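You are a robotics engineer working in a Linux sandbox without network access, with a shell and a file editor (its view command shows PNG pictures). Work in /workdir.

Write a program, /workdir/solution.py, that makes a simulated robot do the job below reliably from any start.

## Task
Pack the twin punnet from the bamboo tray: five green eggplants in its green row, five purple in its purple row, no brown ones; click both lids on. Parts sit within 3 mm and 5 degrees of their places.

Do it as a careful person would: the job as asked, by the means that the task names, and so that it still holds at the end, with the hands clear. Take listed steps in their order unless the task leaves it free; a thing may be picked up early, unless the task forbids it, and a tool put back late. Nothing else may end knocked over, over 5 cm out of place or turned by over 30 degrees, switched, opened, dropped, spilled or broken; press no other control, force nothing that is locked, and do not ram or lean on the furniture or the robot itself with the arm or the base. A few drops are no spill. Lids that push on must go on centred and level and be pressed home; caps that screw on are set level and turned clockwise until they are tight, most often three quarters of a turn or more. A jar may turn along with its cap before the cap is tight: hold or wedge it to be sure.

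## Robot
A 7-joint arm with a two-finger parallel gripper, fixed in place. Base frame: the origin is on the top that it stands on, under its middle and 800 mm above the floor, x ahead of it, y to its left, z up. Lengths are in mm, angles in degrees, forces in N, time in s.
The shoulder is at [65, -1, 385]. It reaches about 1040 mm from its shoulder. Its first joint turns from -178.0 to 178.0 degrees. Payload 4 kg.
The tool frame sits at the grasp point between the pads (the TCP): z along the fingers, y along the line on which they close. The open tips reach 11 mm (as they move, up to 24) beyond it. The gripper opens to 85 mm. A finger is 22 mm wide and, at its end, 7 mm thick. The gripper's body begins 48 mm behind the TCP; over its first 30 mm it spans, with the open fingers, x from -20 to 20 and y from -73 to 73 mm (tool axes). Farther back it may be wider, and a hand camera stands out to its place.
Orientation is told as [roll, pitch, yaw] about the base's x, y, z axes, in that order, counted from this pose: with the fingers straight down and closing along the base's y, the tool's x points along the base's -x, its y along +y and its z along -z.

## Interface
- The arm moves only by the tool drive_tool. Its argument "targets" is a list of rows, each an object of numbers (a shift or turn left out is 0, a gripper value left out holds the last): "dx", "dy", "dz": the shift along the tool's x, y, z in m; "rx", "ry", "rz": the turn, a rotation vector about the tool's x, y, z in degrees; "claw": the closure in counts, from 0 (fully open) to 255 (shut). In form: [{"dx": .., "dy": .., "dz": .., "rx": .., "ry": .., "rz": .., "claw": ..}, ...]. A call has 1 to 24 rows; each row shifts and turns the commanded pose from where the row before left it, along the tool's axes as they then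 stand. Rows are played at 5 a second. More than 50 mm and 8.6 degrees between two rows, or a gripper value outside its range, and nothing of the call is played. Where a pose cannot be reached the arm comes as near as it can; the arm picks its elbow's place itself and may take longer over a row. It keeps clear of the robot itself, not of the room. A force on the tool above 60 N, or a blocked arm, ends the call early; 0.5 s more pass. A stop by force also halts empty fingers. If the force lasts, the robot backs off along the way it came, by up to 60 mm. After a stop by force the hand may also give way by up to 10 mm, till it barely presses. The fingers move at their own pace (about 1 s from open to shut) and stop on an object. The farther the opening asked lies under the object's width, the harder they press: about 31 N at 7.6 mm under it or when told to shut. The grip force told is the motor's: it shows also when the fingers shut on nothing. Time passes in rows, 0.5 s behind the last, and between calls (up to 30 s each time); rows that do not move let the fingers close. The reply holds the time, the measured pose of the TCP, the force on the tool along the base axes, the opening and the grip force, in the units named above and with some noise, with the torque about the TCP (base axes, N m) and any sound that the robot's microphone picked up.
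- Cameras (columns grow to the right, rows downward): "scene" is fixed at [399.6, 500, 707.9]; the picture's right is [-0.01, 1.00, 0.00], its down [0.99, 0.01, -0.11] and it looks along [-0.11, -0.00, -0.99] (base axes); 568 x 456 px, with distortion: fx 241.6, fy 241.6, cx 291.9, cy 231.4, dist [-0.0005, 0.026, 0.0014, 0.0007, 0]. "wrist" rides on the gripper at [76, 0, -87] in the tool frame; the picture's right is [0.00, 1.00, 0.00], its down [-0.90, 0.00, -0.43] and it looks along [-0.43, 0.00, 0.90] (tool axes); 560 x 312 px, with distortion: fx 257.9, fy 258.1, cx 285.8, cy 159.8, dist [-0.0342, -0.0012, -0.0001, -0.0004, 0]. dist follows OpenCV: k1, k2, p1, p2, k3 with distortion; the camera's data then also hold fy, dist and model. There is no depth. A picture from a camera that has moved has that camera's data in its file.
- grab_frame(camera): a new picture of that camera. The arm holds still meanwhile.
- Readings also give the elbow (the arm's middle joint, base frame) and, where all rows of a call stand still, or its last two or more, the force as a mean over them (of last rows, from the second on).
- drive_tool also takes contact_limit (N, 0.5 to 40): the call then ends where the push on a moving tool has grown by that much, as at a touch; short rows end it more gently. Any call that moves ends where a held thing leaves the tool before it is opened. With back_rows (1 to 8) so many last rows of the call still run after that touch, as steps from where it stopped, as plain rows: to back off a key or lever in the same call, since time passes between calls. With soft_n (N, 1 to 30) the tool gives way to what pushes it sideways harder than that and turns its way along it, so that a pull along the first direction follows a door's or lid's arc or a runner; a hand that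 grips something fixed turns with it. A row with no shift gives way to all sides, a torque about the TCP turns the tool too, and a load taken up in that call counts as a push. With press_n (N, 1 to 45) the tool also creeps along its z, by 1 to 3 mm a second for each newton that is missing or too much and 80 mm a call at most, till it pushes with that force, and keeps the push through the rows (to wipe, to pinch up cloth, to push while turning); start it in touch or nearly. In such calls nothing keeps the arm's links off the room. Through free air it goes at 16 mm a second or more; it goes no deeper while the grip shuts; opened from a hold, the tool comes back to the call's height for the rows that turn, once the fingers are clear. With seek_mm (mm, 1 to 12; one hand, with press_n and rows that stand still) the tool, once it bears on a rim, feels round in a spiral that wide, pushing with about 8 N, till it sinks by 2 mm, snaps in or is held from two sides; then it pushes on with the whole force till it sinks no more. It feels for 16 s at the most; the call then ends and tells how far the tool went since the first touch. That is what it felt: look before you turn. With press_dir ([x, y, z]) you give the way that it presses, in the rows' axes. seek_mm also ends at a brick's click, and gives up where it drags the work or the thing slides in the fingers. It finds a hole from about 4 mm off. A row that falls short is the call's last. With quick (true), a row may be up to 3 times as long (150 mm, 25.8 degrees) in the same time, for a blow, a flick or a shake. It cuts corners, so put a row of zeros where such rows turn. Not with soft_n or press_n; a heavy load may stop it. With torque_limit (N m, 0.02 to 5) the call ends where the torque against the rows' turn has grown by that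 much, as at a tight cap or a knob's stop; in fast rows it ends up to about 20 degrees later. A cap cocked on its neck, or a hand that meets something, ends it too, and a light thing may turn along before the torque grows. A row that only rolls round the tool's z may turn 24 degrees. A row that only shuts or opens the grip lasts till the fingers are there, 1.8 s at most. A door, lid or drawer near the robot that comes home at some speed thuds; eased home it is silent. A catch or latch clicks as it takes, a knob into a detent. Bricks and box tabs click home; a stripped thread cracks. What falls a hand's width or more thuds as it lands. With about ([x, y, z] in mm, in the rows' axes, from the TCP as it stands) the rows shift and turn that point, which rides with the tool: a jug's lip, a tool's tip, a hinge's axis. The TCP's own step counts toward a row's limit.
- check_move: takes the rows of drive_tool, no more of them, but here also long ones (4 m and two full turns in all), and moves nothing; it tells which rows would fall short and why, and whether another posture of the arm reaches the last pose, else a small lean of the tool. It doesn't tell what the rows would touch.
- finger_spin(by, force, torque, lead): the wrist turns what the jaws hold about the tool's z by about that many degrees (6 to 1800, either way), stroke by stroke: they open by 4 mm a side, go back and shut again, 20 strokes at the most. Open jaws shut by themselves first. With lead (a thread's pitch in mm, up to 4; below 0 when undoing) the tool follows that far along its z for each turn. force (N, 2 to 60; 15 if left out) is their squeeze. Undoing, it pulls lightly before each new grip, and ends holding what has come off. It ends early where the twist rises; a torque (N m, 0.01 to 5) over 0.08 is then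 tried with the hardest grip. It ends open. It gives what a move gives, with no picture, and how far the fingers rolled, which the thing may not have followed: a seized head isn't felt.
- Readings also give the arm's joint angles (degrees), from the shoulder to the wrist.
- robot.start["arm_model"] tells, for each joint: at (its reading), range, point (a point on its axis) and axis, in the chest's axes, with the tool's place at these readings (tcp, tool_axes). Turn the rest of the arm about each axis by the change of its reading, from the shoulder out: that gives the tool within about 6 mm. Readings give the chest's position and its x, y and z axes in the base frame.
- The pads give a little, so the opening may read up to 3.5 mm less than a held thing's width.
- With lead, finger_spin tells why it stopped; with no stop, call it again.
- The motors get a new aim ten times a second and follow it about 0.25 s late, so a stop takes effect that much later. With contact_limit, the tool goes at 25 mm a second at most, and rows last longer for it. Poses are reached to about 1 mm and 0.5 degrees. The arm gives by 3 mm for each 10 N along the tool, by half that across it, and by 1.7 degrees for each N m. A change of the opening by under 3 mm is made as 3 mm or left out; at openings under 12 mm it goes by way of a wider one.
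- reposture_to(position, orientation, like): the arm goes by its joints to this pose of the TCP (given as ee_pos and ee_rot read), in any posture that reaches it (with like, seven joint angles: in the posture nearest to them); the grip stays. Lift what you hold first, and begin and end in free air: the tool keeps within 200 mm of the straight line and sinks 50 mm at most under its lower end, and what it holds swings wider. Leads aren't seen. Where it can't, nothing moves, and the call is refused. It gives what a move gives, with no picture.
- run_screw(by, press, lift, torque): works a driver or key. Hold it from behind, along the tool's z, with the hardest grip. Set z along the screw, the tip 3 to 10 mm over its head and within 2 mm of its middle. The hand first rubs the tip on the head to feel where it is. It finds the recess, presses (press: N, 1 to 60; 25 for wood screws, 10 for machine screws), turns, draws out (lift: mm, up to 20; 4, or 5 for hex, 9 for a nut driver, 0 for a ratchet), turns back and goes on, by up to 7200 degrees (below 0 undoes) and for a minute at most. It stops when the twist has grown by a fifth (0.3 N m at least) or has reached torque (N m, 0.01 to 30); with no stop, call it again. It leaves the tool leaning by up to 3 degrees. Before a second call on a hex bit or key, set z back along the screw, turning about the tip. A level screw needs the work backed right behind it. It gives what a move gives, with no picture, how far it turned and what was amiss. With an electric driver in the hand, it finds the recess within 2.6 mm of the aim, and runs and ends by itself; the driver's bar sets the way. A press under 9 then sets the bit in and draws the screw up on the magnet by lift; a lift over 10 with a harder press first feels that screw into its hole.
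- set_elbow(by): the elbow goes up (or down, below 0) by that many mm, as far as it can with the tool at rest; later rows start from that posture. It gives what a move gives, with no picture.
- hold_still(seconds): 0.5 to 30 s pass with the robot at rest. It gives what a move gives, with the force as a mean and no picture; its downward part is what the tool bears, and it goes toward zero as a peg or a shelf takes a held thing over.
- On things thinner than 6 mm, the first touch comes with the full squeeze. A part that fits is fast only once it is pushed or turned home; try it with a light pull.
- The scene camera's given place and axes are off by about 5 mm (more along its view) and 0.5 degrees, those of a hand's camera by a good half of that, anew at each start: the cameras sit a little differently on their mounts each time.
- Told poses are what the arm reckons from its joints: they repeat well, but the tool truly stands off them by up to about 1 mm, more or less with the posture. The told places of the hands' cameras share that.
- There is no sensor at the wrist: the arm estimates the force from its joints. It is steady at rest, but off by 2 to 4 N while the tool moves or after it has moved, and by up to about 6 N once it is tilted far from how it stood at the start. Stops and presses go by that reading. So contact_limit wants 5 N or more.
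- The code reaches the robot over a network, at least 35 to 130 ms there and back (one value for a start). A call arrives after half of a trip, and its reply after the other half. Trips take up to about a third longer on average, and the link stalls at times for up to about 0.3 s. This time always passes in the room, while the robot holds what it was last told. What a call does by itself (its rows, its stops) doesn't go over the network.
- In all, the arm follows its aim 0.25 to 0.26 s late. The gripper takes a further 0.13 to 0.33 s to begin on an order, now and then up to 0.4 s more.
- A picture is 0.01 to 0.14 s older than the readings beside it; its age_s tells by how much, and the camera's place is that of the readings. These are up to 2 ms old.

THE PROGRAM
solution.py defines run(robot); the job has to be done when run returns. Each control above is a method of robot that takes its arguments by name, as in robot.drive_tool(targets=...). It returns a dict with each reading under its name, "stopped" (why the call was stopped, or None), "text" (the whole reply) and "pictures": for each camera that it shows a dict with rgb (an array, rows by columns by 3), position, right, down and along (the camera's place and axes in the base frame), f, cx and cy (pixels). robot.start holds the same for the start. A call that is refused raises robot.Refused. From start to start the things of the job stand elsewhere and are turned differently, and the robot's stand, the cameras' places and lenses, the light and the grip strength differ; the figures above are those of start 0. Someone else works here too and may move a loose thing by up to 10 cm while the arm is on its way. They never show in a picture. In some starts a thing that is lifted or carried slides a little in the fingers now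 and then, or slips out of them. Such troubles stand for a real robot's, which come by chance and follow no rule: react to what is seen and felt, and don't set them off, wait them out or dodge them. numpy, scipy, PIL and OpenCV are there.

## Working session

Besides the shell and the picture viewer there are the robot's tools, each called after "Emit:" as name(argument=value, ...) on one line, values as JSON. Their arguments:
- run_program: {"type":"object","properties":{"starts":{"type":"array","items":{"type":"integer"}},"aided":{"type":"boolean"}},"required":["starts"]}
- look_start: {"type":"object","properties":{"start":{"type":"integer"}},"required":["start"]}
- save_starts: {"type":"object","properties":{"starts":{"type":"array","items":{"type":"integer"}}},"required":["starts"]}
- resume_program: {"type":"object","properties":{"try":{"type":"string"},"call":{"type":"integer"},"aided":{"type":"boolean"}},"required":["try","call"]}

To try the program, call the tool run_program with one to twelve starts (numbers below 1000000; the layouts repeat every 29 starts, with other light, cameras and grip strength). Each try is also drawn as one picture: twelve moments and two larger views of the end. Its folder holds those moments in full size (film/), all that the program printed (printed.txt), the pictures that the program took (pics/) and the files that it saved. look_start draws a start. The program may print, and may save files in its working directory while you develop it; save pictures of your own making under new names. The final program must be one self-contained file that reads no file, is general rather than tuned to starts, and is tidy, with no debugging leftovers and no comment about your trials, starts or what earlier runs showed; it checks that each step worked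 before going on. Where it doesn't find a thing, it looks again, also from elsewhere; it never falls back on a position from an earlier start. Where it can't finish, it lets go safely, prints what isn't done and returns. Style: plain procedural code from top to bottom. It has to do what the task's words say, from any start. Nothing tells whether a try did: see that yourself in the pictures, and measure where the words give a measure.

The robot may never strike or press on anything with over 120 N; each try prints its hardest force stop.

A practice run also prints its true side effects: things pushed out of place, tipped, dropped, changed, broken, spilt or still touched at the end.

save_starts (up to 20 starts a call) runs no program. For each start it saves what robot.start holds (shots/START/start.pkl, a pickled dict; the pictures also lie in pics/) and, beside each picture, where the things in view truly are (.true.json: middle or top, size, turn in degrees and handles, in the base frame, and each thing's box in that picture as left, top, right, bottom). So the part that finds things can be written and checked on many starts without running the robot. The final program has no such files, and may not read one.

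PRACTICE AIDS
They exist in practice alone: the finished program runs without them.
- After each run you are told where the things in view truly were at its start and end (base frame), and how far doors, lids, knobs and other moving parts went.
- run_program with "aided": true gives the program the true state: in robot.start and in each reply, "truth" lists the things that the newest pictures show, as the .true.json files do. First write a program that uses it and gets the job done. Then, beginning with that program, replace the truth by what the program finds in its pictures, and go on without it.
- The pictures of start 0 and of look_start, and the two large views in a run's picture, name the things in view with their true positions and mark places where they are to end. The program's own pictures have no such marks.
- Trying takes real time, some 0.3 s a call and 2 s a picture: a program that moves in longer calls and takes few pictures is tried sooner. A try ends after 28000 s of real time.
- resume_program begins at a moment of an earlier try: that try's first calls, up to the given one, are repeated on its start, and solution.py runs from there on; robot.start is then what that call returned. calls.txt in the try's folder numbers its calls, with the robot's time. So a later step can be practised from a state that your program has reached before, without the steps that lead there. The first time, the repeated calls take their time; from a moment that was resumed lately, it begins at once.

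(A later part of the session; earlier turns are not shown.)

```bash
cd /workdir; ls -la . dev; cat dev/p1.py
```

```text
.:
total 36
drwxr-xr-x  7 agent agent 4096 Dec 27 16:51 .
drwxr-xr-x 22 root  root  4096 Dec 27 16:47 ..
drwxr-xr-x  2 agent agent 4096 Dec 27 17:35 dev
drwxr-xr-x  2 agent agent 4096 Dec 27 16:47 pics
drwxr-xr-x 22 agent agent 4096 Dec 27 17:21 runs
drwxr-xr-x 31 agent agent 4096 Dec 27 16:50 shots
-rw-r--r--  1 agent agent 4856 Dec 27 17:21 solution.py
drwxr-xr-x  3 agent agent 4096 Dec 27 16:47 start0

dev:
total 9536
drwxr-xr-x 2 agent agent    4096 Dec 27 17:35 .
drwxr-xr-x 7 agent agent    4096 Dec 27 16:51 ..
-rw-r--r-- 1 agent agent     240 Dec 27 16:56 005_start11_cal.npy
-rw-r--r-- 1 agent agent     240 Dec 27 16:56 005_start2_cal.npy
-rw-r--r-- 1 agent agent 2279740 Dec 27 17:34 a.png
-rw-r--r-- 1 agent agent  556757 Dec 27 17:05 b.png
-rw-r--r-- 1 agent agent    3584 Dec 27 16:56 cal.py
-rw-r--r-- 1 agent agent    1754 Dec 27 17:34 cal010.pkl
-rw-r--r-- 1 agent agent    1246 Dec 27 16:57 cal2.py
-rw-r--r-- 1 agent agent    1350 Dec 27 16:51 ex1.py
-rw-r--r-- 1 agent agent    1619 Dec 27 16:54 ex2.py
-rw-r--r-- 1 agent agent    2147 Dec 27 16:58 ex3.py
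-rw-r--r-- 1 agent agent    1637 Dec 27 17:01 ex4.py
-rw-r--r-- 1 agent agent     685 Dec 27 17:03 ex5.py
-rw-r--r-- 1 agent agent    2914 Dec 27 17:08 ex6.py
-rw-r--r-- 1 agent agent    2219 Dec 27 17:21 ex7.py
-rw-r--r-- 1 agent agent    1550 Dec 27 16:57 geo.py
-rw-r--r-- 1 agent agent     899 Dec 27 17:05 geo2.py
-rw-r--r-- 1 agent agent    2637 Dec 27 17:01 lib.py
-rw-r--r-- 1 agent agent     752 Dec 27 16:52 mont.py
-rw-r--r-- 1 agent agent    1431 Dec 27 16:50 over.py
-rw-r--r-- 1 agent agent 2915231 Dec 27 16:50 over0.png
-rw-r--r-- 1 agent agent 2635064 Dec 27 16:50 over1.png
-rw-r--r-- 1 agent agent 1256071 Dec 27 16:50 over2.png
-rw-r--r-- 1 agent agent   17778 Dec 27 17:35 p1.py
-rw-r--r-- 1 agent agent    1227 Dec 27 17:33 t1.py
-rw-r--r-- 1 agent agent    2147 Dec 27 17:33 t2.py
-rw-r--r-- 1 agent agent    1707 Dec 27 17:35 t3.py
-rw-r--r-- 1 agent agent    1071 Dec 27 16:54 vis.py
"""Pack the twin punnet with five green and five purple eggplants and click both lids on.

Lengths are in mm, angles in degrees, forces in N. The table top is z = 0. In the punnet's
own frame x points across the rows, toward the green one, and y runs along them.
"""
from types import SimpleNamespace

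import cv2
import numpy as np
from scipy.ndimage import gaussian_filter1d, map_coordinates
from scipy.optimize import least_squares, minimize
from scipy.spatial.transform import Rotation

UP = np.array([0.0, 0.0, 1.0])
GREEN, PURPLE = 1, -1
COLOUR_NAME = {GREEN: "green", PURPLE: "purple"}

# The hand.
FINGERS_DOWN = np.diag([-1.0, 1.0, -1.0])
CAMERA_PLACE = np.array([76.2, 0.0, -86.2])
CAMERA_SLANT = 25.5
TIP_REACH = 22.7
FINGER_HALF_WIDTH = 11.0
WRIST_LENGTH = 309.5
SHOULDER = np.array([60.0, 0.0, 385.0])
WRIST_NEAREST, WRIST_FARTHEST = 250.0, 718.0
OPEN = 85.0
OPEN_FINGERS_IN_PICTURE = (
    [(163, 192), (196, 192), (198, 240), (165, 312), (0, 312), (0, 285), (105, 258)],
    [(375, 192), (408, 192), (465, 258), (560, 285), (560, 312), (405, 312), (372, 240)])

# The punnet and the wooden frame that holds it.
FRAME_OUTER, FRAME_INNER, FRAME_TOP = (70.2, 123.8), (60.6, 114.8), 15.2
ROW_OFFSET, CELL_PITCH, COLLAR_TOP = 31.0, 42.5, 26.0

# An eggplant: its radius and the height of its body's middle where it can stand.
EGG_RADIUS = 16.4
EGG_ON_TABLE, EGG_ON_TRAY, EGG_IN_CELL = 18.5, 23.0, 30.0

# A lid, with the sticker in the middle of its top.
LID_HALF_WIDTH, LID_HALF_LENGTH, LID_HEIGHT, LID_SEATED_TOP = 26.5, 111.5, 41.0, 59.0
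STICKER_RADIUS = 18.2


# ---------------------------------------------------------------- geometry

def turn(axis, degrees):
    return Rotation.from_euler(axis, degrees, degrees=True).as_matrix()


def spin(vector):
    return Rotation.from_rotvec(vector, degrees=True).as_matrix()


def wrap(angle, period=360.0):
    return (angle + period / 2) % period - period / 2


def unit(vector):
    return vector / np.linalg.norm(vector, axis=-1, keepdims=True)


def at_height(point, z):
    return np.array([point[0], point[1], z], float)


def apart(a, b):
    return float(np.hypot(a[0] - b[0], a[1] - b[1]))


def bearing(point):
    """The direction of a point as seen from the shoulder."""
    return np.degrees(np.arctan2(point[1] - SHOULDER[1], point[0] - SHOULDER[0]))


def placed(pose, points):
    """Points of a thing that stands at pose = (x, y, yaw), in the base frame."""
    return np.asarray(points, float) @ turn("z", pose[2]).T + at_height(pose, 0.0)


def relative(pose, points):
    """Points of the base frame, in the frame of a thing at pose = (x, y, yaw)."""
    return (np.asarray(points, float) - at_height(pose, 0.0)) @ turn("z", pose[2])


def grid(xs, ys, z=0.0):
    x, y = np.meshgrid(xs, ys)
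    return np.stack([x, y, np.full(x.shape, float(z))], -1)


# ---------------------------------------------------------------- cameras

def make_view(picture, mount=np.zeros(6), fingers_open=False):
    """A picture with its camera, corrected by the mount's shift and turn."""
    u, _, v = np.linalg.svd(np.array([picture["right"], picture["down"], picture["along"]]).T)
    rgb = np.asarray(picture["rgb"], np.float32)
    free = np.ones(rgb.shape[:2], np.uint8)
    if fingers_open:
        cv2.fillPoly(free, [np.array(outline) for outline in OPEN_FINGERS_IN_PICTURE], 0)
        free = cv2.erode(free, np.ones((21, 21), np.uint8))
    lens = np.array([[picture["f"], 0, picture["cx"]],
                     [0, picture.get("fy", picture["f"]), picture["cy"]], [0, 0, 1.0]])
    r, g, b = shades = np.log(cv2.GaussianBlur(rgb, (0, 0), 0.8) + 14.0).transpose(2, 0, 1)
    tints = {GREEN: np.minimum(g - r, g - b), PURPLE: np.minimum(b - g, r - g + 0.15),
             "yellow": np.minimum(r, g) - b - 2 * np.abs(r - g - 0.08)}
    view = SimpleNamespace(rgb=rgb, shades=shades, tints=tints, free=free.astype(np.float32), lens=lens,
                           dist=np.array(picture.get("dist", np.zeros(5)), float),
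                           told_axes=u @ v, told_place=np.array(picture["position"], float))
    return remount(view, mount)


def remount(view, mount):
    view.axes = view.told_axes @ spin(mount[3:])
    view.place = view.told_place + view.told_axes @ mount[:3]
    return view


def project(view, points):
    """Pixels of points; what lies behind or far beside the camera comes out off the picture."""
    q = (points - view.place) @ view.axes
    depth = np.maximum(q[..., 2], 1e-3)
    x, y = np.clip(q[..., 0] / depth, -2, 2), np.clip(q[..., 1] / depth, -2, 2)
    k1, k2, p1, p2, k3 = view.dist
    r2 = x * x + y * y
    gain = np.maximum(1 + r2 * (k1 + r2 * (k2 + r2 * k3)), 0.7)
    bent = np.stack([x * gain + 2 * p1 * x * y + p2 * (r2 + 2 * x * x),
                     y * gain + p1 * (r2 + 2 * y * y) + 2 * p2 * x * y], -1)
    return bent * view.lens.diagonal()[:2] + view.lens[:2, 2]


def ray_of(view, pixel):
    flat = cv2.undistortPoints(np.array([[pixel]], float), view.lens, view.dist).ravel()
    return unit(view.axes @ [flat[0], flat[1], 1.0])


def on_level(origin, ray, z):
    return origin + ray * (z - origin[2]) / min(ray[2], -1e-3)


def sample(image, pixels, outside=0.0):
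    return map_coordinates(image, [pixels[..., 1], pixels[..., 0]], order=1, cval=outside)


def peak_offset(values, index):
    """Where between the samples the peak at index lies, row by row."""
    rows = np.arange(len(values))
    a, b, c = values[rows, index - 1], values[rows, index], values[rows, index + 1]
    return np.clip(0.5 * (a - c) / np.minimum(a - 2 * b + c, -1e-9), -1, 1)


# ---------------------------------------------------------------- seeing the punnet

def spot_punnet(view, centre, radius, cell=5.0):
    """The punnet's rough pose from its green and purple floors, and how well they match."""
    green, purple = (np.clip((view.tints[c] - 0.08) / 0.2, 0, 1) for c in (GREEN, PURPLE))
    span = np.arange(-radius, radius + 1, cell)
    ground = grid(centre[0] + span, centre[1] + span, 19.0)
    pixels = project(view, ground)
    maps = [sample(image, pixels) for image in (green, purple)]
    patch = grid(*[np.arange(-140, 141, cell)] * 2)
    best_score, best = -1.0, None
    for yaw in range(0, 360, 6):
        local = relative((0, 0, yaw), patch)
        scores = []
        for colour, image in zip((GREEN, PURPLE), maps):
            across, along = np.abs(local[..., 0] - colour * ROW_OFFSET), np.abs(local[..., 1])
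            bar = (across < 17) & (along < 102)
            rim = (across < 45) & (along < 130) & ~((across < 26) & (along < 110))
            scores.append(cv2.filter2D(image, -1, bar / bar.sum() - rim / rim.sum()))
        score = np.minimum(*scores)
        if score.max() > best_score:
            best_score = float(score.max())
            best = np.r_[ground.reshape(-1, 3)[score.argmax(), :2], yaw]

    floor = grid(np.linspace(-21, 21, 15), np.linspace(-106, 106, 40), 19.0)

    def mismatch(pose):
        return -sum(sample(image, project(view, placed(pose, floor + [c * ROW_OFFSET, 0, 0]))).mean()
                    for c, image in ((GREEN, green), (PURPLE, purple)))

    simplex = np.vstack([best, best + 3 * np.eye(3)])
    pose = minimize(mismatch, best, method="Nelder-Mead",
                    options=dict(initial_simplex=simplex, xatol=0.1, fatol=1e-4)).x
    return pose, best_score


def frame_outline():
    """Points on the edges of the frame's top, their outward normals, and which are inner."""
    points, normals, inner = [], [], []
    for is_inner, (half_x, half_y) in enumerate((FRAME_OUTER, FRAME_INNER)):
        for side in (-1, 1):
            for y in np.linspace(6 - half_y, half_y - 6, 40):
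                points.append((side * half_x, y, FRAME_TOP))
                normals.append((side, 0, 0))
            for x in np.linspace(6 - half_x, half_x - 6, 22):
                points.append((x, side * half_y, FRAME_TOP))
                normals.append((0, side, 0))
        inner += [bool(is_inner)] * (len(points) - len(inner))
    return np.array(points), np.array(normals, float), np.array(inner)


def frame_edges(view, pose, reach):
    """The frame's edges within reach pixels of where pose puts them."""
    points, normals, inner = frame_outline()
    world = placed(pose, points)
    outward = normals @ turn("z", pose[2]).T
    pixels = project(view, world)
    along = unit(project(view, world + np.cross(outward, UP)) - pixels + 1e-9)
    across = np.stack([along[:, 1], -along[:, 0]], 1)
    across *= np.sign(((project(view, world + outward) - pixels) * across).sum(1))[:, None]
    steps = np.arange(-reach - 3, reach + 3.01, 0.25)
    lines = pixels[:, None] + steps[None, :, None] * across[:, None]

    def rise(channel):
        profile = sum(sample(view.rgb[..., channel], lines + side * along[:, None])
                      for side in (-1.5, 0, 1.5)) / 3
        return 4 * gaussian_filter1d(profile, 3, axis=1, order=1)[:, 12:-12]

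    slope = np.where(inner[:, None], rise(0), rise(2))
    index = slope.argmax(1)
    inside = np.clip(index, 1, slope.shape[1] - 2)
    shift = steps[12:-12][inside] + 0.25 * peak_offset(slope, inside)
    sight = view.place - world
    facing = (sight * outward).sum(1) / sight[:, 2]
    good = (index == inside) & (slope.max(1) > 6) & (sample(view.free, lines).min(1) > 0.99)
    good &= np.where(inner, facing > -0.25, facing < -0.03)
    return points[good], (pixels + shift[:, None] * across)[good], across[good]


def fit_frame(views, pose):
    """The frame's pose and the hand camera's mount error, from views of several sides."""
    guess = np.r_[np.zeros(6), pose]
    for reach in (8, 5, 3, 2, 2):
        edges = [frame_edges(remount(view, guess[:6]), guess[6:], reach) for view in views]

        def misses(x):
            out = [((project(remount(view, x[:6]), placed(x[6:], points)) - pixels) * across).sum(1)
                   for view, (points, pixels, across) in zip(views, edges)]
            return np.concatenate(out + [x[:3] / 8, x[3:6]])

        guess = least_squares(misses, guess, loss="cauchy", f_scale=max(0.4, reach / 6)).x
    support = np.mean([np.mean(np.abs(misses(guess)) < 0.7) * len(e[0]) for e in edges])
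    return guess[6:], guess[:6], support


# ---------------------------------------------------------------- seeing eggplants

def outline_egg(view, middle, slack, colour=None):
    """Fit a ball's outline within slack mm of middle.

    With a colour, the outline is where that tint ends; without, it is any change of shade,
    as against a cell's floor. The calyx hides parts of it, so the fit is by vote.
    Returns the ray through the ball's middle and the share of the outline that shows.
    """
    if colour is None:
        images = view.shades
    else:
        images = [np.clip(view.tints[colour], -0.1 if colour == GREEN else -0.3, 0.35)]
    distance = np.linalg.norm(middle - view.place)
    ahead = (middle - view.place) / distance
    right = unit(np.cross(view.axes[:, 1], ahead))
    plane = np.array([right, np.cross(ahead, right)])
    angles = np.radians(np.arange(0, 360, 5))
    spokes = np.stack([np.cos(angles), np.sin(angles)], 1)
    edge = max(0.8, 1.2 * distance / view.lens[0, 0])

    def step(flat, way):
        inner, outer = (project(view, middle + (flat + side * edge * way) @ plane) for side in (-1, 1))
        return np.nan_to_num([sample(image, inner, np.nan) - sample(image, outer, np.nan)
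                              for image in images])

    def fall(flat):
        if colour is not None:
            return step(flat, spokes)[0]
        return (np.linalg.norm(step(flat, spokes), axis=0)
                - np.linalg.norm(step(flat, spokes[:, ::-1] * [1, -1]), axis=0))

    shifts = grid(*[np.arange(-slack, slack + 0.1, 0.75)] * 2)[..., :2].reshape(-1, 2)
    radii = EGG_RADIUS + np.array([-0.7, 0.0, 0.7])
    votes = [np.clip(fall(shifts[:, None] + radius * spokes), -0.05, 0.2).mean(1) for radius in radii]
    size, index = np.unravel_index(np.argmax(votes), (len(radii), len(shifts)))
    circle = np.r_[shifts[index], radii[size]]
    steps = np.arange(-2.5, 2.51, 0.25)
    for _ in range(2):
        falls = fall(circle[:2] + (circle[2] + steps)[:, None, None] * spokes).T
        falls = gaussian_filter1d(falls, 1.5, axis=1, mode="nearest")
        index = falls.argmax(1)
        inside = np.clip(index, 1, len(steps) - 2)
        good = (index == inside) & (falls.max(1) > 0.08)
        if good.sum() < 8:
            return ahead, 0.0
        lengths = circle[2] + steps[inside] + 0.25 * peak_offset(falls, inside)
        rim = (circle[:2] + lengths[:, None] * spokes)[good]

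        def misses(c):
            return np.r_[np.linalg.norm(rim - c[:2], axis=1) - c[2], 0.7 * (c[2] - EGG_RADIUS)]

        circle = least_squares(misses, circle, loss="cauchy", f_scale=0.6).x
    share = np.sum(np.abs(misses(circle)[:-1]) < 1.0) / len(spokes)
    return unit(middle + circle[:2] @ plane - view.place), share


def spot_eggs(view, centre, radius):
    """The green and purple eggplants in view within radius of centre."""
    span = np.arange(-radius, radius + 1, 2.0)
    ground = grid(centre[0] + span, centre[1] + span, EGG_ON_TRAY)
    pixels = project(view, ground)
    reach = np.linalg.norm(grid(*[np.arange(-28, 29, 2.0)] * 2), axis=-1)
    body, rim = reach < EGG_RADIUS + 1, (reach > EGG_RADIUS + 4) & (reach < 28)
    eggs = []
    for colour in (GREEN, PURPLE):
        image = sample(np.clip((view.tints[colour] - 0.04) / 0.15, 0, 1), pixels)
        score = cv2.filter2D(image, -1, body / body.sum() - rim / rim.sum(),
                             borderType=cv2.BORDER_CONSTANT)
        for _ in range(25):
            row, column = np.unravel_index(score.argmax(), score.shape)
            if score[row, column] < 0.1:
                break
            strength = float(score[row, column])
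            cv2.circle(score, (int(column), int(row)), 13, 0.0, -1)
            ray, share = outline_egg(view, ground[row, column], 6, colour)
            if share > 0.62:
                eggs.append(SimpleNamespace(colour=colour, ray=ray, seen_from=view.place, share=share, strength=strength,
                                            place=on_level(view.place, ray, EGG_ON_TRAY)))
    return eggs


# ---------------------------------------------------------------- seeing lids

def sticker_ink(points, blur):
    """How dark the sticker's print is at these points of it: a ring and five dots."""
    def within(distance, radius):
        return 0.5 + 0.5 * np.tanh((radius - distance) / blur)

    x, y = np.abs(points[:, 0]), np.abs(points[:, 1])
    radius = np.hypot(x, y)
    dot = np.hypot(np.maximum(x, y) - 6.9, np.minimum(x, y))
    return within(dot, 3.0) + within(radius, 1.9) + within(radius, 13.95) - within(radius, 12.65)


def fit_sticker(view, middle, axes, moves, squash=1.0):
    """Fit the sticker's print, starting from its middle and its lid's axes.

    moves lists what may change, in the lid's axes: 0 to 2 shifts, 3 to 5 turns.
    Returns the middle, the axes and how well the print matches, up to 1.
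    """
    points = grid(*[np.arange(-16, 16.1, 0.5)] * 2).reshape(-1, 3)
    points = points[np.linalg.norm(points, axis=1) < 16]
    pixel = np.linalg.norm(middle - view.place) / view.lens[0, 0]

    def moved(x):
        change = np.zeros(6)
        change[moves] = x
        return middle + axes @ change[:3], axes @ spin(change[3:])

    def misses(x, image, ink):
        centre, turned = moved(x)
        seen = sample(image, project(view, centre + points * [squash, 1, 1] @ turned.T))
        seen = seen.mean() - seen
        return seen / (np.linalg.norm(seen) + 1e-6) - ink

    x = np.zeros(len(moves))
    for extra in (1.6, 0.7, 0.25):
        image = cv2.GaussianBlur(view.rgb[..., 0], (0, 0), max(extra / pixel, 0.4))
        ink = sticker_ink(points, 1.15 * np.hypot(extra, pixel))
        ink = unit(ink - ink.mean())
        fit = least_squares(lambda x: misses(x - 100, image, ink), x + 100, diff_step=5e-4)
        x = fit.x - 100
    return *moved(x), 1 - fit.cost


def wall_evidence(view, middle, yaw):
    """How clearly the long edges of a lid show if it lies across yaw."""
    grey = np.log(view.rgb.sum(2) + 30)
    total = 0.0
    for side in (-1, 1):
        for z in (middle[2], middle[2] - LID_HEIGHT):
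            strip = grid(side * LID_HALF_WIDTH + np.arange(-4, 4.1, 0.5), np.arange(-104, 105, 4.0), z)
            pixels = project(view, placed((middle[0], middle[1], yaw), strip))
            seen = sample(view.free, pixels).min(1) > 0.99
            if seen.sum() > 12:
                profile = sample(grey, pixels[seen])
                total += np.abs(np.median(profile[:, 4:] - profile[:, :-4], axis=0)).max()
    return total


def spot_stickers(view, z):
    """Level stickers in view, taken to lie at height z, as (middle, yaw up to quarter turns)."""
    count, _, stats, centres = cv2.connectedComponentsWithStats(
        cv2.morphologyEx((view.tints["yellow"] > 0.55).astype(np.uint8), cv2.MORPH_CLOSE,
                         np.ones((7, 7), np.uint8)))
    found = []
    for (left, top, width, height, _), centre in zip(stats[1:count], centres[1:count]):
        middle = on_level(view.place, ray_of(view, (left + (width - 1) / 2, top + (height - 1) / 2)), z)
        size = max(width, height) * ((middle - view.place) @ view.axes[:, 2]) / view.lens[0, 0]
        if not 0.6 < size / (2 * STICKER_RADIUS) < 1.7:
            continue
        fits = [fit_sticker(view, middle, turn("z", yaw), [0, 1, 5]) for yaw in (0, 30, 60)]
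        middle, axes, match = max(fits, key=lambda fit: fit[2])
        if match > 0.55:
            found.append((middle, np.degrees(np.arctan2(axes[1, 0], axes[0, 0])), match))
    return found
```

```bash
cd /workdir; cat dev/lib.py; echo ------; cat dev/ex7.py
```

```text
import pickle, time
import numpy as np, cv2
from scipy.spatial.transform import Rotation as Rot
np.set_printoptions(suppress=True,precision=2)
R0 = np.diag([-1.0, 1.0, -1.0])
S = {}
def rot_of(rpy): return Rot.from_euler('xyz', rpy, degrees=True).as_matrix() @ R0
def down(yaw, lean=0.0):
    return Rot.from_euler('z', yaw, degrees=True).as_matrix() @ R0 @ Rot.from_euler('y', lean, degrees=True).as_matrix()
def note(r, sync=False):
    S['r'] = r; S['p'] = np.array(r['ee_pos']); S['R'] = rot_of(r['ee_rot'])
    if sync: S['cp'],S['cR']=S['p'].copy(),S['R'].copy()
    return r
def rows_to(p0, Ra, p1, Rb, step=45.0, turn=8.0, claw=None):
    rv = Rot.from_matrix(Ra.T @ Rb).as_rotvec(degrees=True)
    n = max(1, int(np.ceil(np.linalg.norm(p1-p0)/step)), int(np.ceil(np.linalg.norm(rv)/turn)))
    rows=[]; R=Ra
    for i in range(n):
        d = R.T @ (p1-p0)/n/1000
        row = dict(dx=float(d[0]),dy=float(d[1]),dz=float(d[2]),rx=float(rv[0]/n),ry=float(rv[1]/n),rz=float(rv[2]/n))
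        if claw is not None: row['claw']=int(claw)
        rows.append(row); R = R @ Rot.from_rotvec(rv/n, degrees=True).as_matrix()
    return rows
def go(robot, p, R, step=45.0, claw=None, tag='go', **kw):
    p=np.array(p,float)
    rows = rows_to(S['cp'], S['cR'], p, R, step, claw=claw)
    p0=S['cp']; S['cp'],S['cR']=p,R
    for i in range(0,len(rows),24):
        r = note(robot.drive_tool(targets=rows[i:i+24], **kw))
        if r['stopped']:
            print('STOP', r['stopped']); d=(p-p0)/max(np.linalg.norm(p-p0),1e-9); S['cp']=p0+d*((S['p']-p0)@d); break
    else:
        if not kw:
            S['cp']=S['cp']+0.3*(S['p']-S['cp']); S['cR']=R@Rot.from_rotvec(0.25*Rot.from_matrix(R.T@S['R']).as_rotvec()).as_matrix()
    e = Rot.from_matrix(S['R'].T@R).as_rotvec(degrees=True)
    print(tag, np.round(p,1), 'err', (S['p']-p).round(2), e.round(1), 't', r['clock'], 'F', r['ft_force'], 'w', r['width'], r['grip_force'], [l for l in r['text'].split('\n') if 'sound' in l or 'hear' in l or 'click' in l])
    return r
def claw_of(w): return int(round(np.interp(w,[0,18,32,41.9,52.4,68.4,85.1],[255,200,160,130,100,50,0])))
def grip(robot,w,n=1):
    r=note(robot.drive_tool(targets=[dict(claw=claw_of(w))]*n)); print('grip',w,r['width'],r['grip_force'],r['ft_force'],r['ee_pos'],r['stopped']); return r
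N=[0]
def snap(robot, name, cam='wrist'):
    r = robot.grab_frame(camera=cam)
    r['ee']=(S['p'],S['R']); r['joints']=S['r']['joint angles']; r['width']=S['r']['width']
    pickle.dump(r, open(f'{N[0]:03d}_{name}.pkl','wb')); N[0]+=1
    return r
def things(r):
    T=r['truth']; return T['things'] if isinstance(T,dict) else T
------
def view(target,yaw,lean,dist,row=-0.17):
    R=down(yaw,lean); a=np.radians(25.5)+np.arctan(row)
    d=R@np.array([-np.sin(a),0,np.cos(a)])
    return np.array(target)-dist*d-R@np.array([76,0,-86.5]),R
def run(robot):
    note(robot.start,True); S['cR']=R0.copy()
    T = things(robot.start)
    pun = [t for t in T if t['name']=='twin punnet']
    if not pun:
        note(robot.reposture_to(position=[300,300,350.], orientation=[0,0,-45], like=[45,35,0,95,0,50,90]),True)
        pun=[t for t in things(snap(robot,'find')) if t['name']=='twin punnet']
    pun=pun[0]
    c = np.array(pun['centre']); az = (pun['yaw']+180+180)%360-180
    ex=np.array([np.cos(np.radians(az)),np.sin(np.radians(az)),0]);ey=np.array([-ex[1],ex[0],0]);Z=np.array([0,0,1.])
    c[2]=0
    p,R=view(c+15*Z,az-270,0,360)
    r=note(robot.reposture_to(position=list(p), orientation=[0,0,az+90], like=[az,35,0,95,0,50,-90]),True)
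    S['cp'],S['cR']=p,R
    def shot(name):
        note(robot.drive_tool(targets=[{}])); return snap(robot,name)
    for k,(y,l,d) in enumerate([(-270,0,360),(-270,0,230),(-180,0,330),(-180,0,210),(-90,0,230),(-90,0,360),(-90,25,280)]):
        go(robot,*view(c+15*Z,az+y,l,d),claw=0); shot(f'cal{k}')
    go(robot,*view(c+200*ex,az-90,25,360,-0.1)); r=shot('tray')
    eggs=[t for t in things(r) if t['name']=='trimmed eggplant']
    R=down(az-90)
    cnt={1:0,-1:0}
    for i,e in enumerate(eggs[:4]):
        p=np.array(e['centre']);p[2]=0
        go(robot,p-50*ey+100*Z,R,claw=claw_of(48)); shot(f'hovA{i}')
        go(robot,p+75*Z,R); shot(f'hovB{i}')
        if i>1: continue
        go(robot,p+42*Z,R,step=15,tag='down')
        grip(robot,28,2)
        snap(robot,f'grip{i}')
        go(robot,p+100*Z,R,step=20,tag='lift')
        s=1 if i==0 else -1;q=c+s*31*ex+(i*3-2)*42.5*ey
        go(robot,q+100*Z,R)
        go(robot,q+62*Z,R,step=15)
        shot(f'held{i}')
        go(robot,q+47*Z,R,step=4,contact_limit=8)
        grip(robot,38,2)
        grip(robot,46)
        go(robot,q+85*Z,R,step=10,tag='up')
        shot(f'placed{i}')
        go(robot,q+100*Z,R)
    go(robot,*view(c-170*ex,az-90,25,380,-0.1),claw=0); shot('lids')
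    go(robot,*view(c-170*ex,az-180,0,400,-0.1),claw=0); shot('lidsB')
```

```bash
cd /workdir; cat dev/ex6.py; echo -----; cat dev/t1.py; echo -----; cat dev/t2.py; echo ----; cat dev/t3.py; ls runs; ls shots/0 shots/0/pics; cat shots/0/pics/*scene*.true.json | head -c 3500
```

```text
def run(robot):
    note(robot.start,True); S['cR']=R0.copy()
    T = things(robot.start)
    pun = [t for t in T if t['name']=='twin punnet'][0]
    eggs=[t for t in T if t['name']=='trimmed eggplant']
    lids=[t for t in T if t['name']=='punnet lid']
    c = np.array(pun['centre']); az = (pun['yaw']+180+180)%360-180
    ex=np.array([np.cos(np.radians(az)),np.sin(np.radians(az)),0]);ey=np.array([-ex[1],ex[0],0]);Z=np.array([0,0,1.])
    c[2]=0
    r=note(robot.reposture_to(position=[c[0],c[1],200.], orientation=[0,0,az-90], like=[az,35,0,95,0,50,90]),True)
    R=down(az-90)
    S['cp'],S['cR']=c+200*Z,R
    cnt={1:0,-1:0}
    def near(r,q): return [ (t['centre'],t.get('tilt'),t.get('yaw'),t.get('foot_top_z')) for t in things(r) if 'egg' in t['name'] and np.linalg.norm(np.array(t['centre'][:2])-q[:2])<15]
    for i,e in enumerate(eggs):
        zp=[41,42,43,44,45][i%5]
        p=np.array(e['centre']);p[2]=0
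        go(robot,p+75*Z,R,claw=claw_of(48))
        go(robot,p+zp*Z,R,step=15,tag='down')
        grip(robot,28,2)
        snap(robot,f'grip{i}')
        go(robot,p+90*Z,R,step=20,tag='lift')
        s=1 if i<5 else -1;q=c+s*31*ex+(cnt[s]-2)*42.5*ey;cnt[s]+=1
        go(robot,q+90*Z,R)
        go(robot,q+(zp+12)*Z,R,step=15)
        r=snap(robot,f'held{i}')
        print('HELD',zp,near(r,q),q)
        for dz in (8,7,6,5,4):
            r=go(robot,q+(zp+dz)*Z,R,tag='set',contact_limit=40)
            if dz in(6,4):
                r=note(robot.hold_still(seconds=0.5));print('   mean',r['mean force'],r['ee_pos'])
            if i>=5 and dz==6: break
        grip(robot,38,2)
        grip(robot,44)
        go(robot,q+85*Z,R,step=10,tag='up')
        r=snap(robot,f'placed{i}')
        print('PLACED',near(r,q),q)
    go(robot,c+200*Z,R,claw=0); snap(robot,'full')
    def show(r): print([(t['centre'],t.get('tilt'),t.get('yaw'),t.get('foot_top_z')) for t in things(r) if 'punnet' in t['name']])
    lids.sort(key=lambda t:-np.hypot(*t['centre'][:2]))
    for t,s in zip(lids,(1,-1)):
        p=np.array(t['centre']);p[2]=0;Rl=down((t['yaw']-az+90)%180-90+az-90)
        go(robot,p+160*Z,Rl,claw=0); snap(robot,'lid160')
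        go(robot,p+85*Z,Rl,claw=claw_of(68)); snap(robot,'lid85')
        go(robot,p+51*Z,Rl,step=15)
        grip(robot,45,2)
        show(snap(robot,'lidgrip'))
        go(robot,p+125*Z,Rl,step=15)
        q=c+s*31*ex
        go(robot,q+125*Z,R,step=30)
        show(snap(robot,'lidheld'));print(q)
        go(robot,q+87*Z,R,step=10)
        show(snap(robot,'lidheld87'))
        for z in range(78,58,-2):
            r=go(robot,q+z*Z,R,contact_limit=40)
            if r['ft_force'][2]>16 or 'snap' in r['text']: break
        show(snap(robot,'lidset'))
        go(robot,[q[0],q[1],S['p'][2]+0.5],R,contact_limit=40)
        grip(robot,56,2)
        go(robot,q+110*Z,R,step=8)
        show(snap(robot,'lidleft'))
    go(robot,c+200*Z,R,claw=0); snap(robot,'end')
-----
import sys,pickle,glob,json,time;sys.path.insert(0,'/workdir/dev')
from p1 import *
np.set_printoptions(suppress=True,precision=1)
def things(r):
    T=r['truth']; return T['things'] if isinstance(T,dict) else T
if 'scene' in sys.argv:
  for s in list(range(29)):
    if s==15: s=44
    r=pickle.load(open(f'shots/{s}/start.pkl','rb'))
    T=[t for t in json.load(open(f'shots/{s}/pics/000_scene.true.json'))['things'] if t['name']=='twin punnet']
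    t0=time.time();p,sc=spot_punnet(make_view(r['pictures']['scene']),(60,0),850)
    print(s,p,round(sc,2),[(t['centre'][:2],t['yaw']) for t in T],round(time.time()-t0,1))
if 'cal' in sys.argv:
  out={}
  for s in (0,3,7,8,10,13,14,17,19,22,25,26):
    Rs=[pickle.load(open(f,'rb')) for f in sorted(glob.glob(f'runs/010_start{s}/*_cal*.pkl'))]
    t=[t for t in things(Rs[1]) if t['name']=='twin punnet'][0]
    V=[make_view(r['pictures']['wrist'],fingers_open=True) for r in Rs]
    t0=time.time();p0,sc=spot_punnet(V[0],t['centre'],150,3.0)
    p,m,sup=fit_frame(V,p0);out[s]=(p,m)
    p2,m2,_=fit_frame([V[i] for i in (0,1,3,4,5)],p0)
    print(s,p0,round(sc,2),p,m,round(sup),t['centre'][:2],p2-p,m2-m,round(time.time()-t0,1))
  pickle.dump(out,open('dev/cal010.pkl','wb'))
-----
import sys,pickle,glob,json,time;sys.path.insert(0,'/workdir/dev')
from p1 import *
np.set_printoptions(suppress=True,precision=1)
def things(r):
    T=r['truth']; return T['things'] if isinstance(T,dict) else T
def L(s,n): return [pickle.load(open(f,'rb')) for f in sorted(glob.glob(f'runs/010_start{s}/*_{n}.pkl'))]
out={};A=[];Hs=[]
for s in (0,3,7,8,10,13,14,17,19,22,25,26):
    Rs=L(s,'cal*')+L(s,'tray')+L(s,'lids*')
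    t=[t for t in things(Rs[1]) if t['name']=='twin punnet'][0]
    V=[make_view(r['pictures']['wrist'],fingers_open=True) for r in Rs]
    p0,sc=spot_punnet(V[0],t['centre'],150,3.0)
    p,m,sup=fit_frame(V,p0);out[s]=(p,m)
    off=np.mean([np.array(r['pictures']['wrist']['position'])-r['ee'][0]-r['ee'][1]@CAMERA_PLACE for r in Rs],0)
    print(s,p,m,round(sup),t['centre'][:2],'off',off)
    v=remount(V[7],m);t0=time.time()
    E=spot_eggs(v,placed(p,[200,0,0]),330)
    T=[t for t in things(Rs[7]) if t['name']=='trimmed eggplant']
    print('   ',len(E),round(time.time()-t0,1),' '.join(f"{'GP'[e.colour<0]}{min(apart(e.place,t['centre']) for t in T):.1f}/{e.share:.2f}/{e.strength:.2f}" for e in E))
    for i in range(4):
        a,b=L(s,f'hovA{i}')[0],L(s,f'hovB{i}')[0]
        tt=min([t for t in things(b) if 'egg' in t['name']],key=lambda t:apart(t['centre'],b['ee'][0]))
        e=min(E,key=lambda e:apart(e.place,tt['centre']))
        o=[]
        for r in (a,b):
            v=make_view(r['pictures']['wrist'],m);ray,size,share=outline_egg(v,e.place,e.colour,5)
            o.append((v.place,ray,size,share))
        M=sum(np.eye(3)-np.outer(r,r) for _,r,_,_ in o);X=np.linalg.solve(M,sum((np.eye(3)-np.outer(r,r))@c for c,r,_,_ in o))
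        row=np.r_[relative((*tt['centre'][:2],p[2]),on_level(o[0][0],o[0][1],21.5))[:2],relative((*tt['centre'][:2],p[2]),on_level(o[1][0],o[1][1],21.5))[:2],X[2],o[0][2]*np.linalg.norm(o[0][0]-X),o[1][2]*np.linalg.norm(o[1][0]-X),o[0][3],o[1][3]]
        A.append(np.r_[i,row])
pickle.dump(out,open('dev/cal010.pkl','wb'))
A=np.array(A);np.set_printoptions(precision=2)
for i in range(4): print(i,A[A[:,0]==i,1:].mean(0),A[A[:,0]==i,1:].std(0),A[A[:,0]==i,-2:].min(0))
----
import sys,pickle,glob,json,time;sys.path.insert(0,'/workdir/dev')
from p1 import *
np.set_printoptions(suppress=True,precision=1)
def things(r):
    T=r['truth']; return T['things'] if isinstance(T,dict) else T
def L(s,n): return [pickle.load(open(f,'rb')) for f in sorted(glob.glob(f'runs/010_start{s}/*_{n}.pkl'))]
cal=pickle.load(open('dev/cal010.pkl','rb'))
for s in cal:
    p,m=cal[s]
    off=np.mean([np.array(r['pictures']['wrist']['position'])-r['ee'][0]-r['ee'][1]@CAMERA_PLACE for r in L(s,'cal*')],0)
    def V(r,fo=False):
        v=make_view(r['pictures']['wrist'],m,fo);v.place=v.place-off;return v
    E=spot_eggs(V(L(s,'tray')[0]),placed(p,[200,0,0]),330)
    o=f'{s} eggs {len(E)} {min(e.strength for e in E):.2f} '
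    for i in (0,1):
        for n in ('grip','held','placed'):
            r=L(s,f'{n}{i}')[0];t=min([t for t in things(r) if 'egg' in t['name']],key=lambda t:np.linalg.norm(t['centre']-r['ee'][0]))
            if apart(t['centre'],r['ee'][0])>14 or (n!='placed' and r['width']<30): continue
            c=np.array(t['centre'])-[0,0,1];v=V(r)
            ray,sh=outline_egg(v,c+[2,-2,0],5)
            o+=f" {n[0]}{i}{relative((*c[:2],p[2]),on_level(v.place,ray,c[2]))[:2]}{sh:.2f}"
    print(o)
    if 'lid' in sys.argv:
      o='      '
      for r in L(s,'lids*'):
        v=V(r,True);t0=time.time()
        for mid,yaw,ma in spot_stickers(v,41):
            t=min([t for t in things(r) if 'lid' in t['name']],key=lambda t:apart(t['centre'],mid))
            e=wrap(yaw-t['yaw'],90)
            o+=f" [{apart(t['centre'],mid):.1f} {e:.1f} m{ma:.2f} {wall_evidence(v,mid,t['yaw']+e):.2f}/{wall_evidence(v,mid,t['yaw']+e+90):.2f}]"
      print(o,round(time.time()-t0,1))
002_start1
004_start11
005_start11
005_start2
006_start11
007_start11
008_start11
009_start2
010_start0
010_start10
010_start13
010_start14
010_start17
010_start19
010_start22
010_start25
010_start26
010_start3
010_start7
010_start8
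shots/0:
pics
start.pkl

shots/0/pics:
000_scene.json
000_scene.png
000_scene.true.json
000_wrist.json
000_wrist.png
000_wrist.true.json
{"time_s": 0.0, "things": [{"name": "trimmed eggplant", "centre": [481.0, 580.0, 24.0], "size": [35.0, 34.0, 39.0], "yaw": 18.0, "tilt": 3, "foot_top_z": [4.0, 45.0], "box": [314, 282, 326, 295]}, {"name": "trimmed eggplant", "centre": [446.0, 538.0, 24.0], "size": [35.0, 34.0, 39.0], "yaw": 158.0, "tilt": 3, "foot_top_z": [4.0, 45.0], "box": [298, 269, 310, 282]}, {"name": "trimmed eggplant", "centre": [412.0, 492.0, 24.0], "size": [35.0, 34.0, 39.0], "yaw": -17.0, "tilt": 3, "foot_top_z": [4.0, 45.0], "box": [282, 257, 294, 269]}, {"name": "trimmed eggplant", "centre": [493.0, 502.0, 24.0], "size": [35.0, 34.0, 39.0], "yaw": 52.0, "tilt": 3, "foot_top_z": [4.0, 45.0], "box": [285, 286, 298, 299]}, {"name": "trimmed eggplant", "centre": [457.0, 456.0, 24.0], "size": [35.0, 34.0, 39.0], "yaw": 44.0, "tilt": 3, "foot_top_z": [4.0, 45.0], "box": [269, 273, 281, 286]}, {"name": "trimmed eggplant", "centre": [578.0, 508.0, 24.0], "size": [35.0, 34.0, 39.0], "yaw": -97.0, "tilt": 3, "foot_top_z": [4.0, 45.0], "box": [287, 318, 300, 332]}, {"name": "trimmed eggplant", "centre": [540.0, 464.0, 24.0], "size": [35.0, 34.0, 39.0], "yaw": -44.0, "tilt": 3, "foot_top_z": [4.0, 45.0], "box": [272, 304, 284, 317]}, {"name": "trimmed eggplant", "centre": [503.0, 415.0, 24.0], "size": [35.0, 34.0, 39.0], "yaw": 130.0, "tilt": 3, "foot_top_z": [4.0, 45.0], "box": [254, 290, 266, 303]}, {"name": "trimmed eggplant", "centre": [583.0, 428.0, 24.0], "size": [35.0, 34.0, 39.0], "yaw": -157.0, "tilt": 3, "foot_top_z": [4.0, 45.0], "box": [257, 320, 270, 333]}, {"name": "trimmed eggplant", "centre": [548.0, 383.0, 24.0], "size": [35.0, 34.0, 39.0], "yaw": -131.0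, "tilt": 3, "foot_top_z": [4.0, 45.0], "box": [241, 307, 254, 320]}, {"name": "punnet lid", "centre": [322.0, 226.0, 21.0], "size": [53.0, 223.0, 41.0], "yaw": -135.0, "tilt": 0, "foot_top_z": [0.0, 41.0], "box": [156, 197, 232, 265]}, {"name": "punnet lid", "centre": [240.0, 172.0, 21.0], "size": [53.0, 223.0, 41.0], "yaw": -130.0, "tilt": 0, "foot_top_z": [0.0, 41.0], "box": [141, 167, 213, 238]}, {"name": "twin punnet", "centre": [379.0, 332.0, 18.0], "size": [119.0, 227.0, 17.0], "yaw": -135.0, "tilt": 0, "foot_top_z": [9.0, 26.0], "box": [188, 209, 276, 295]}]}
```

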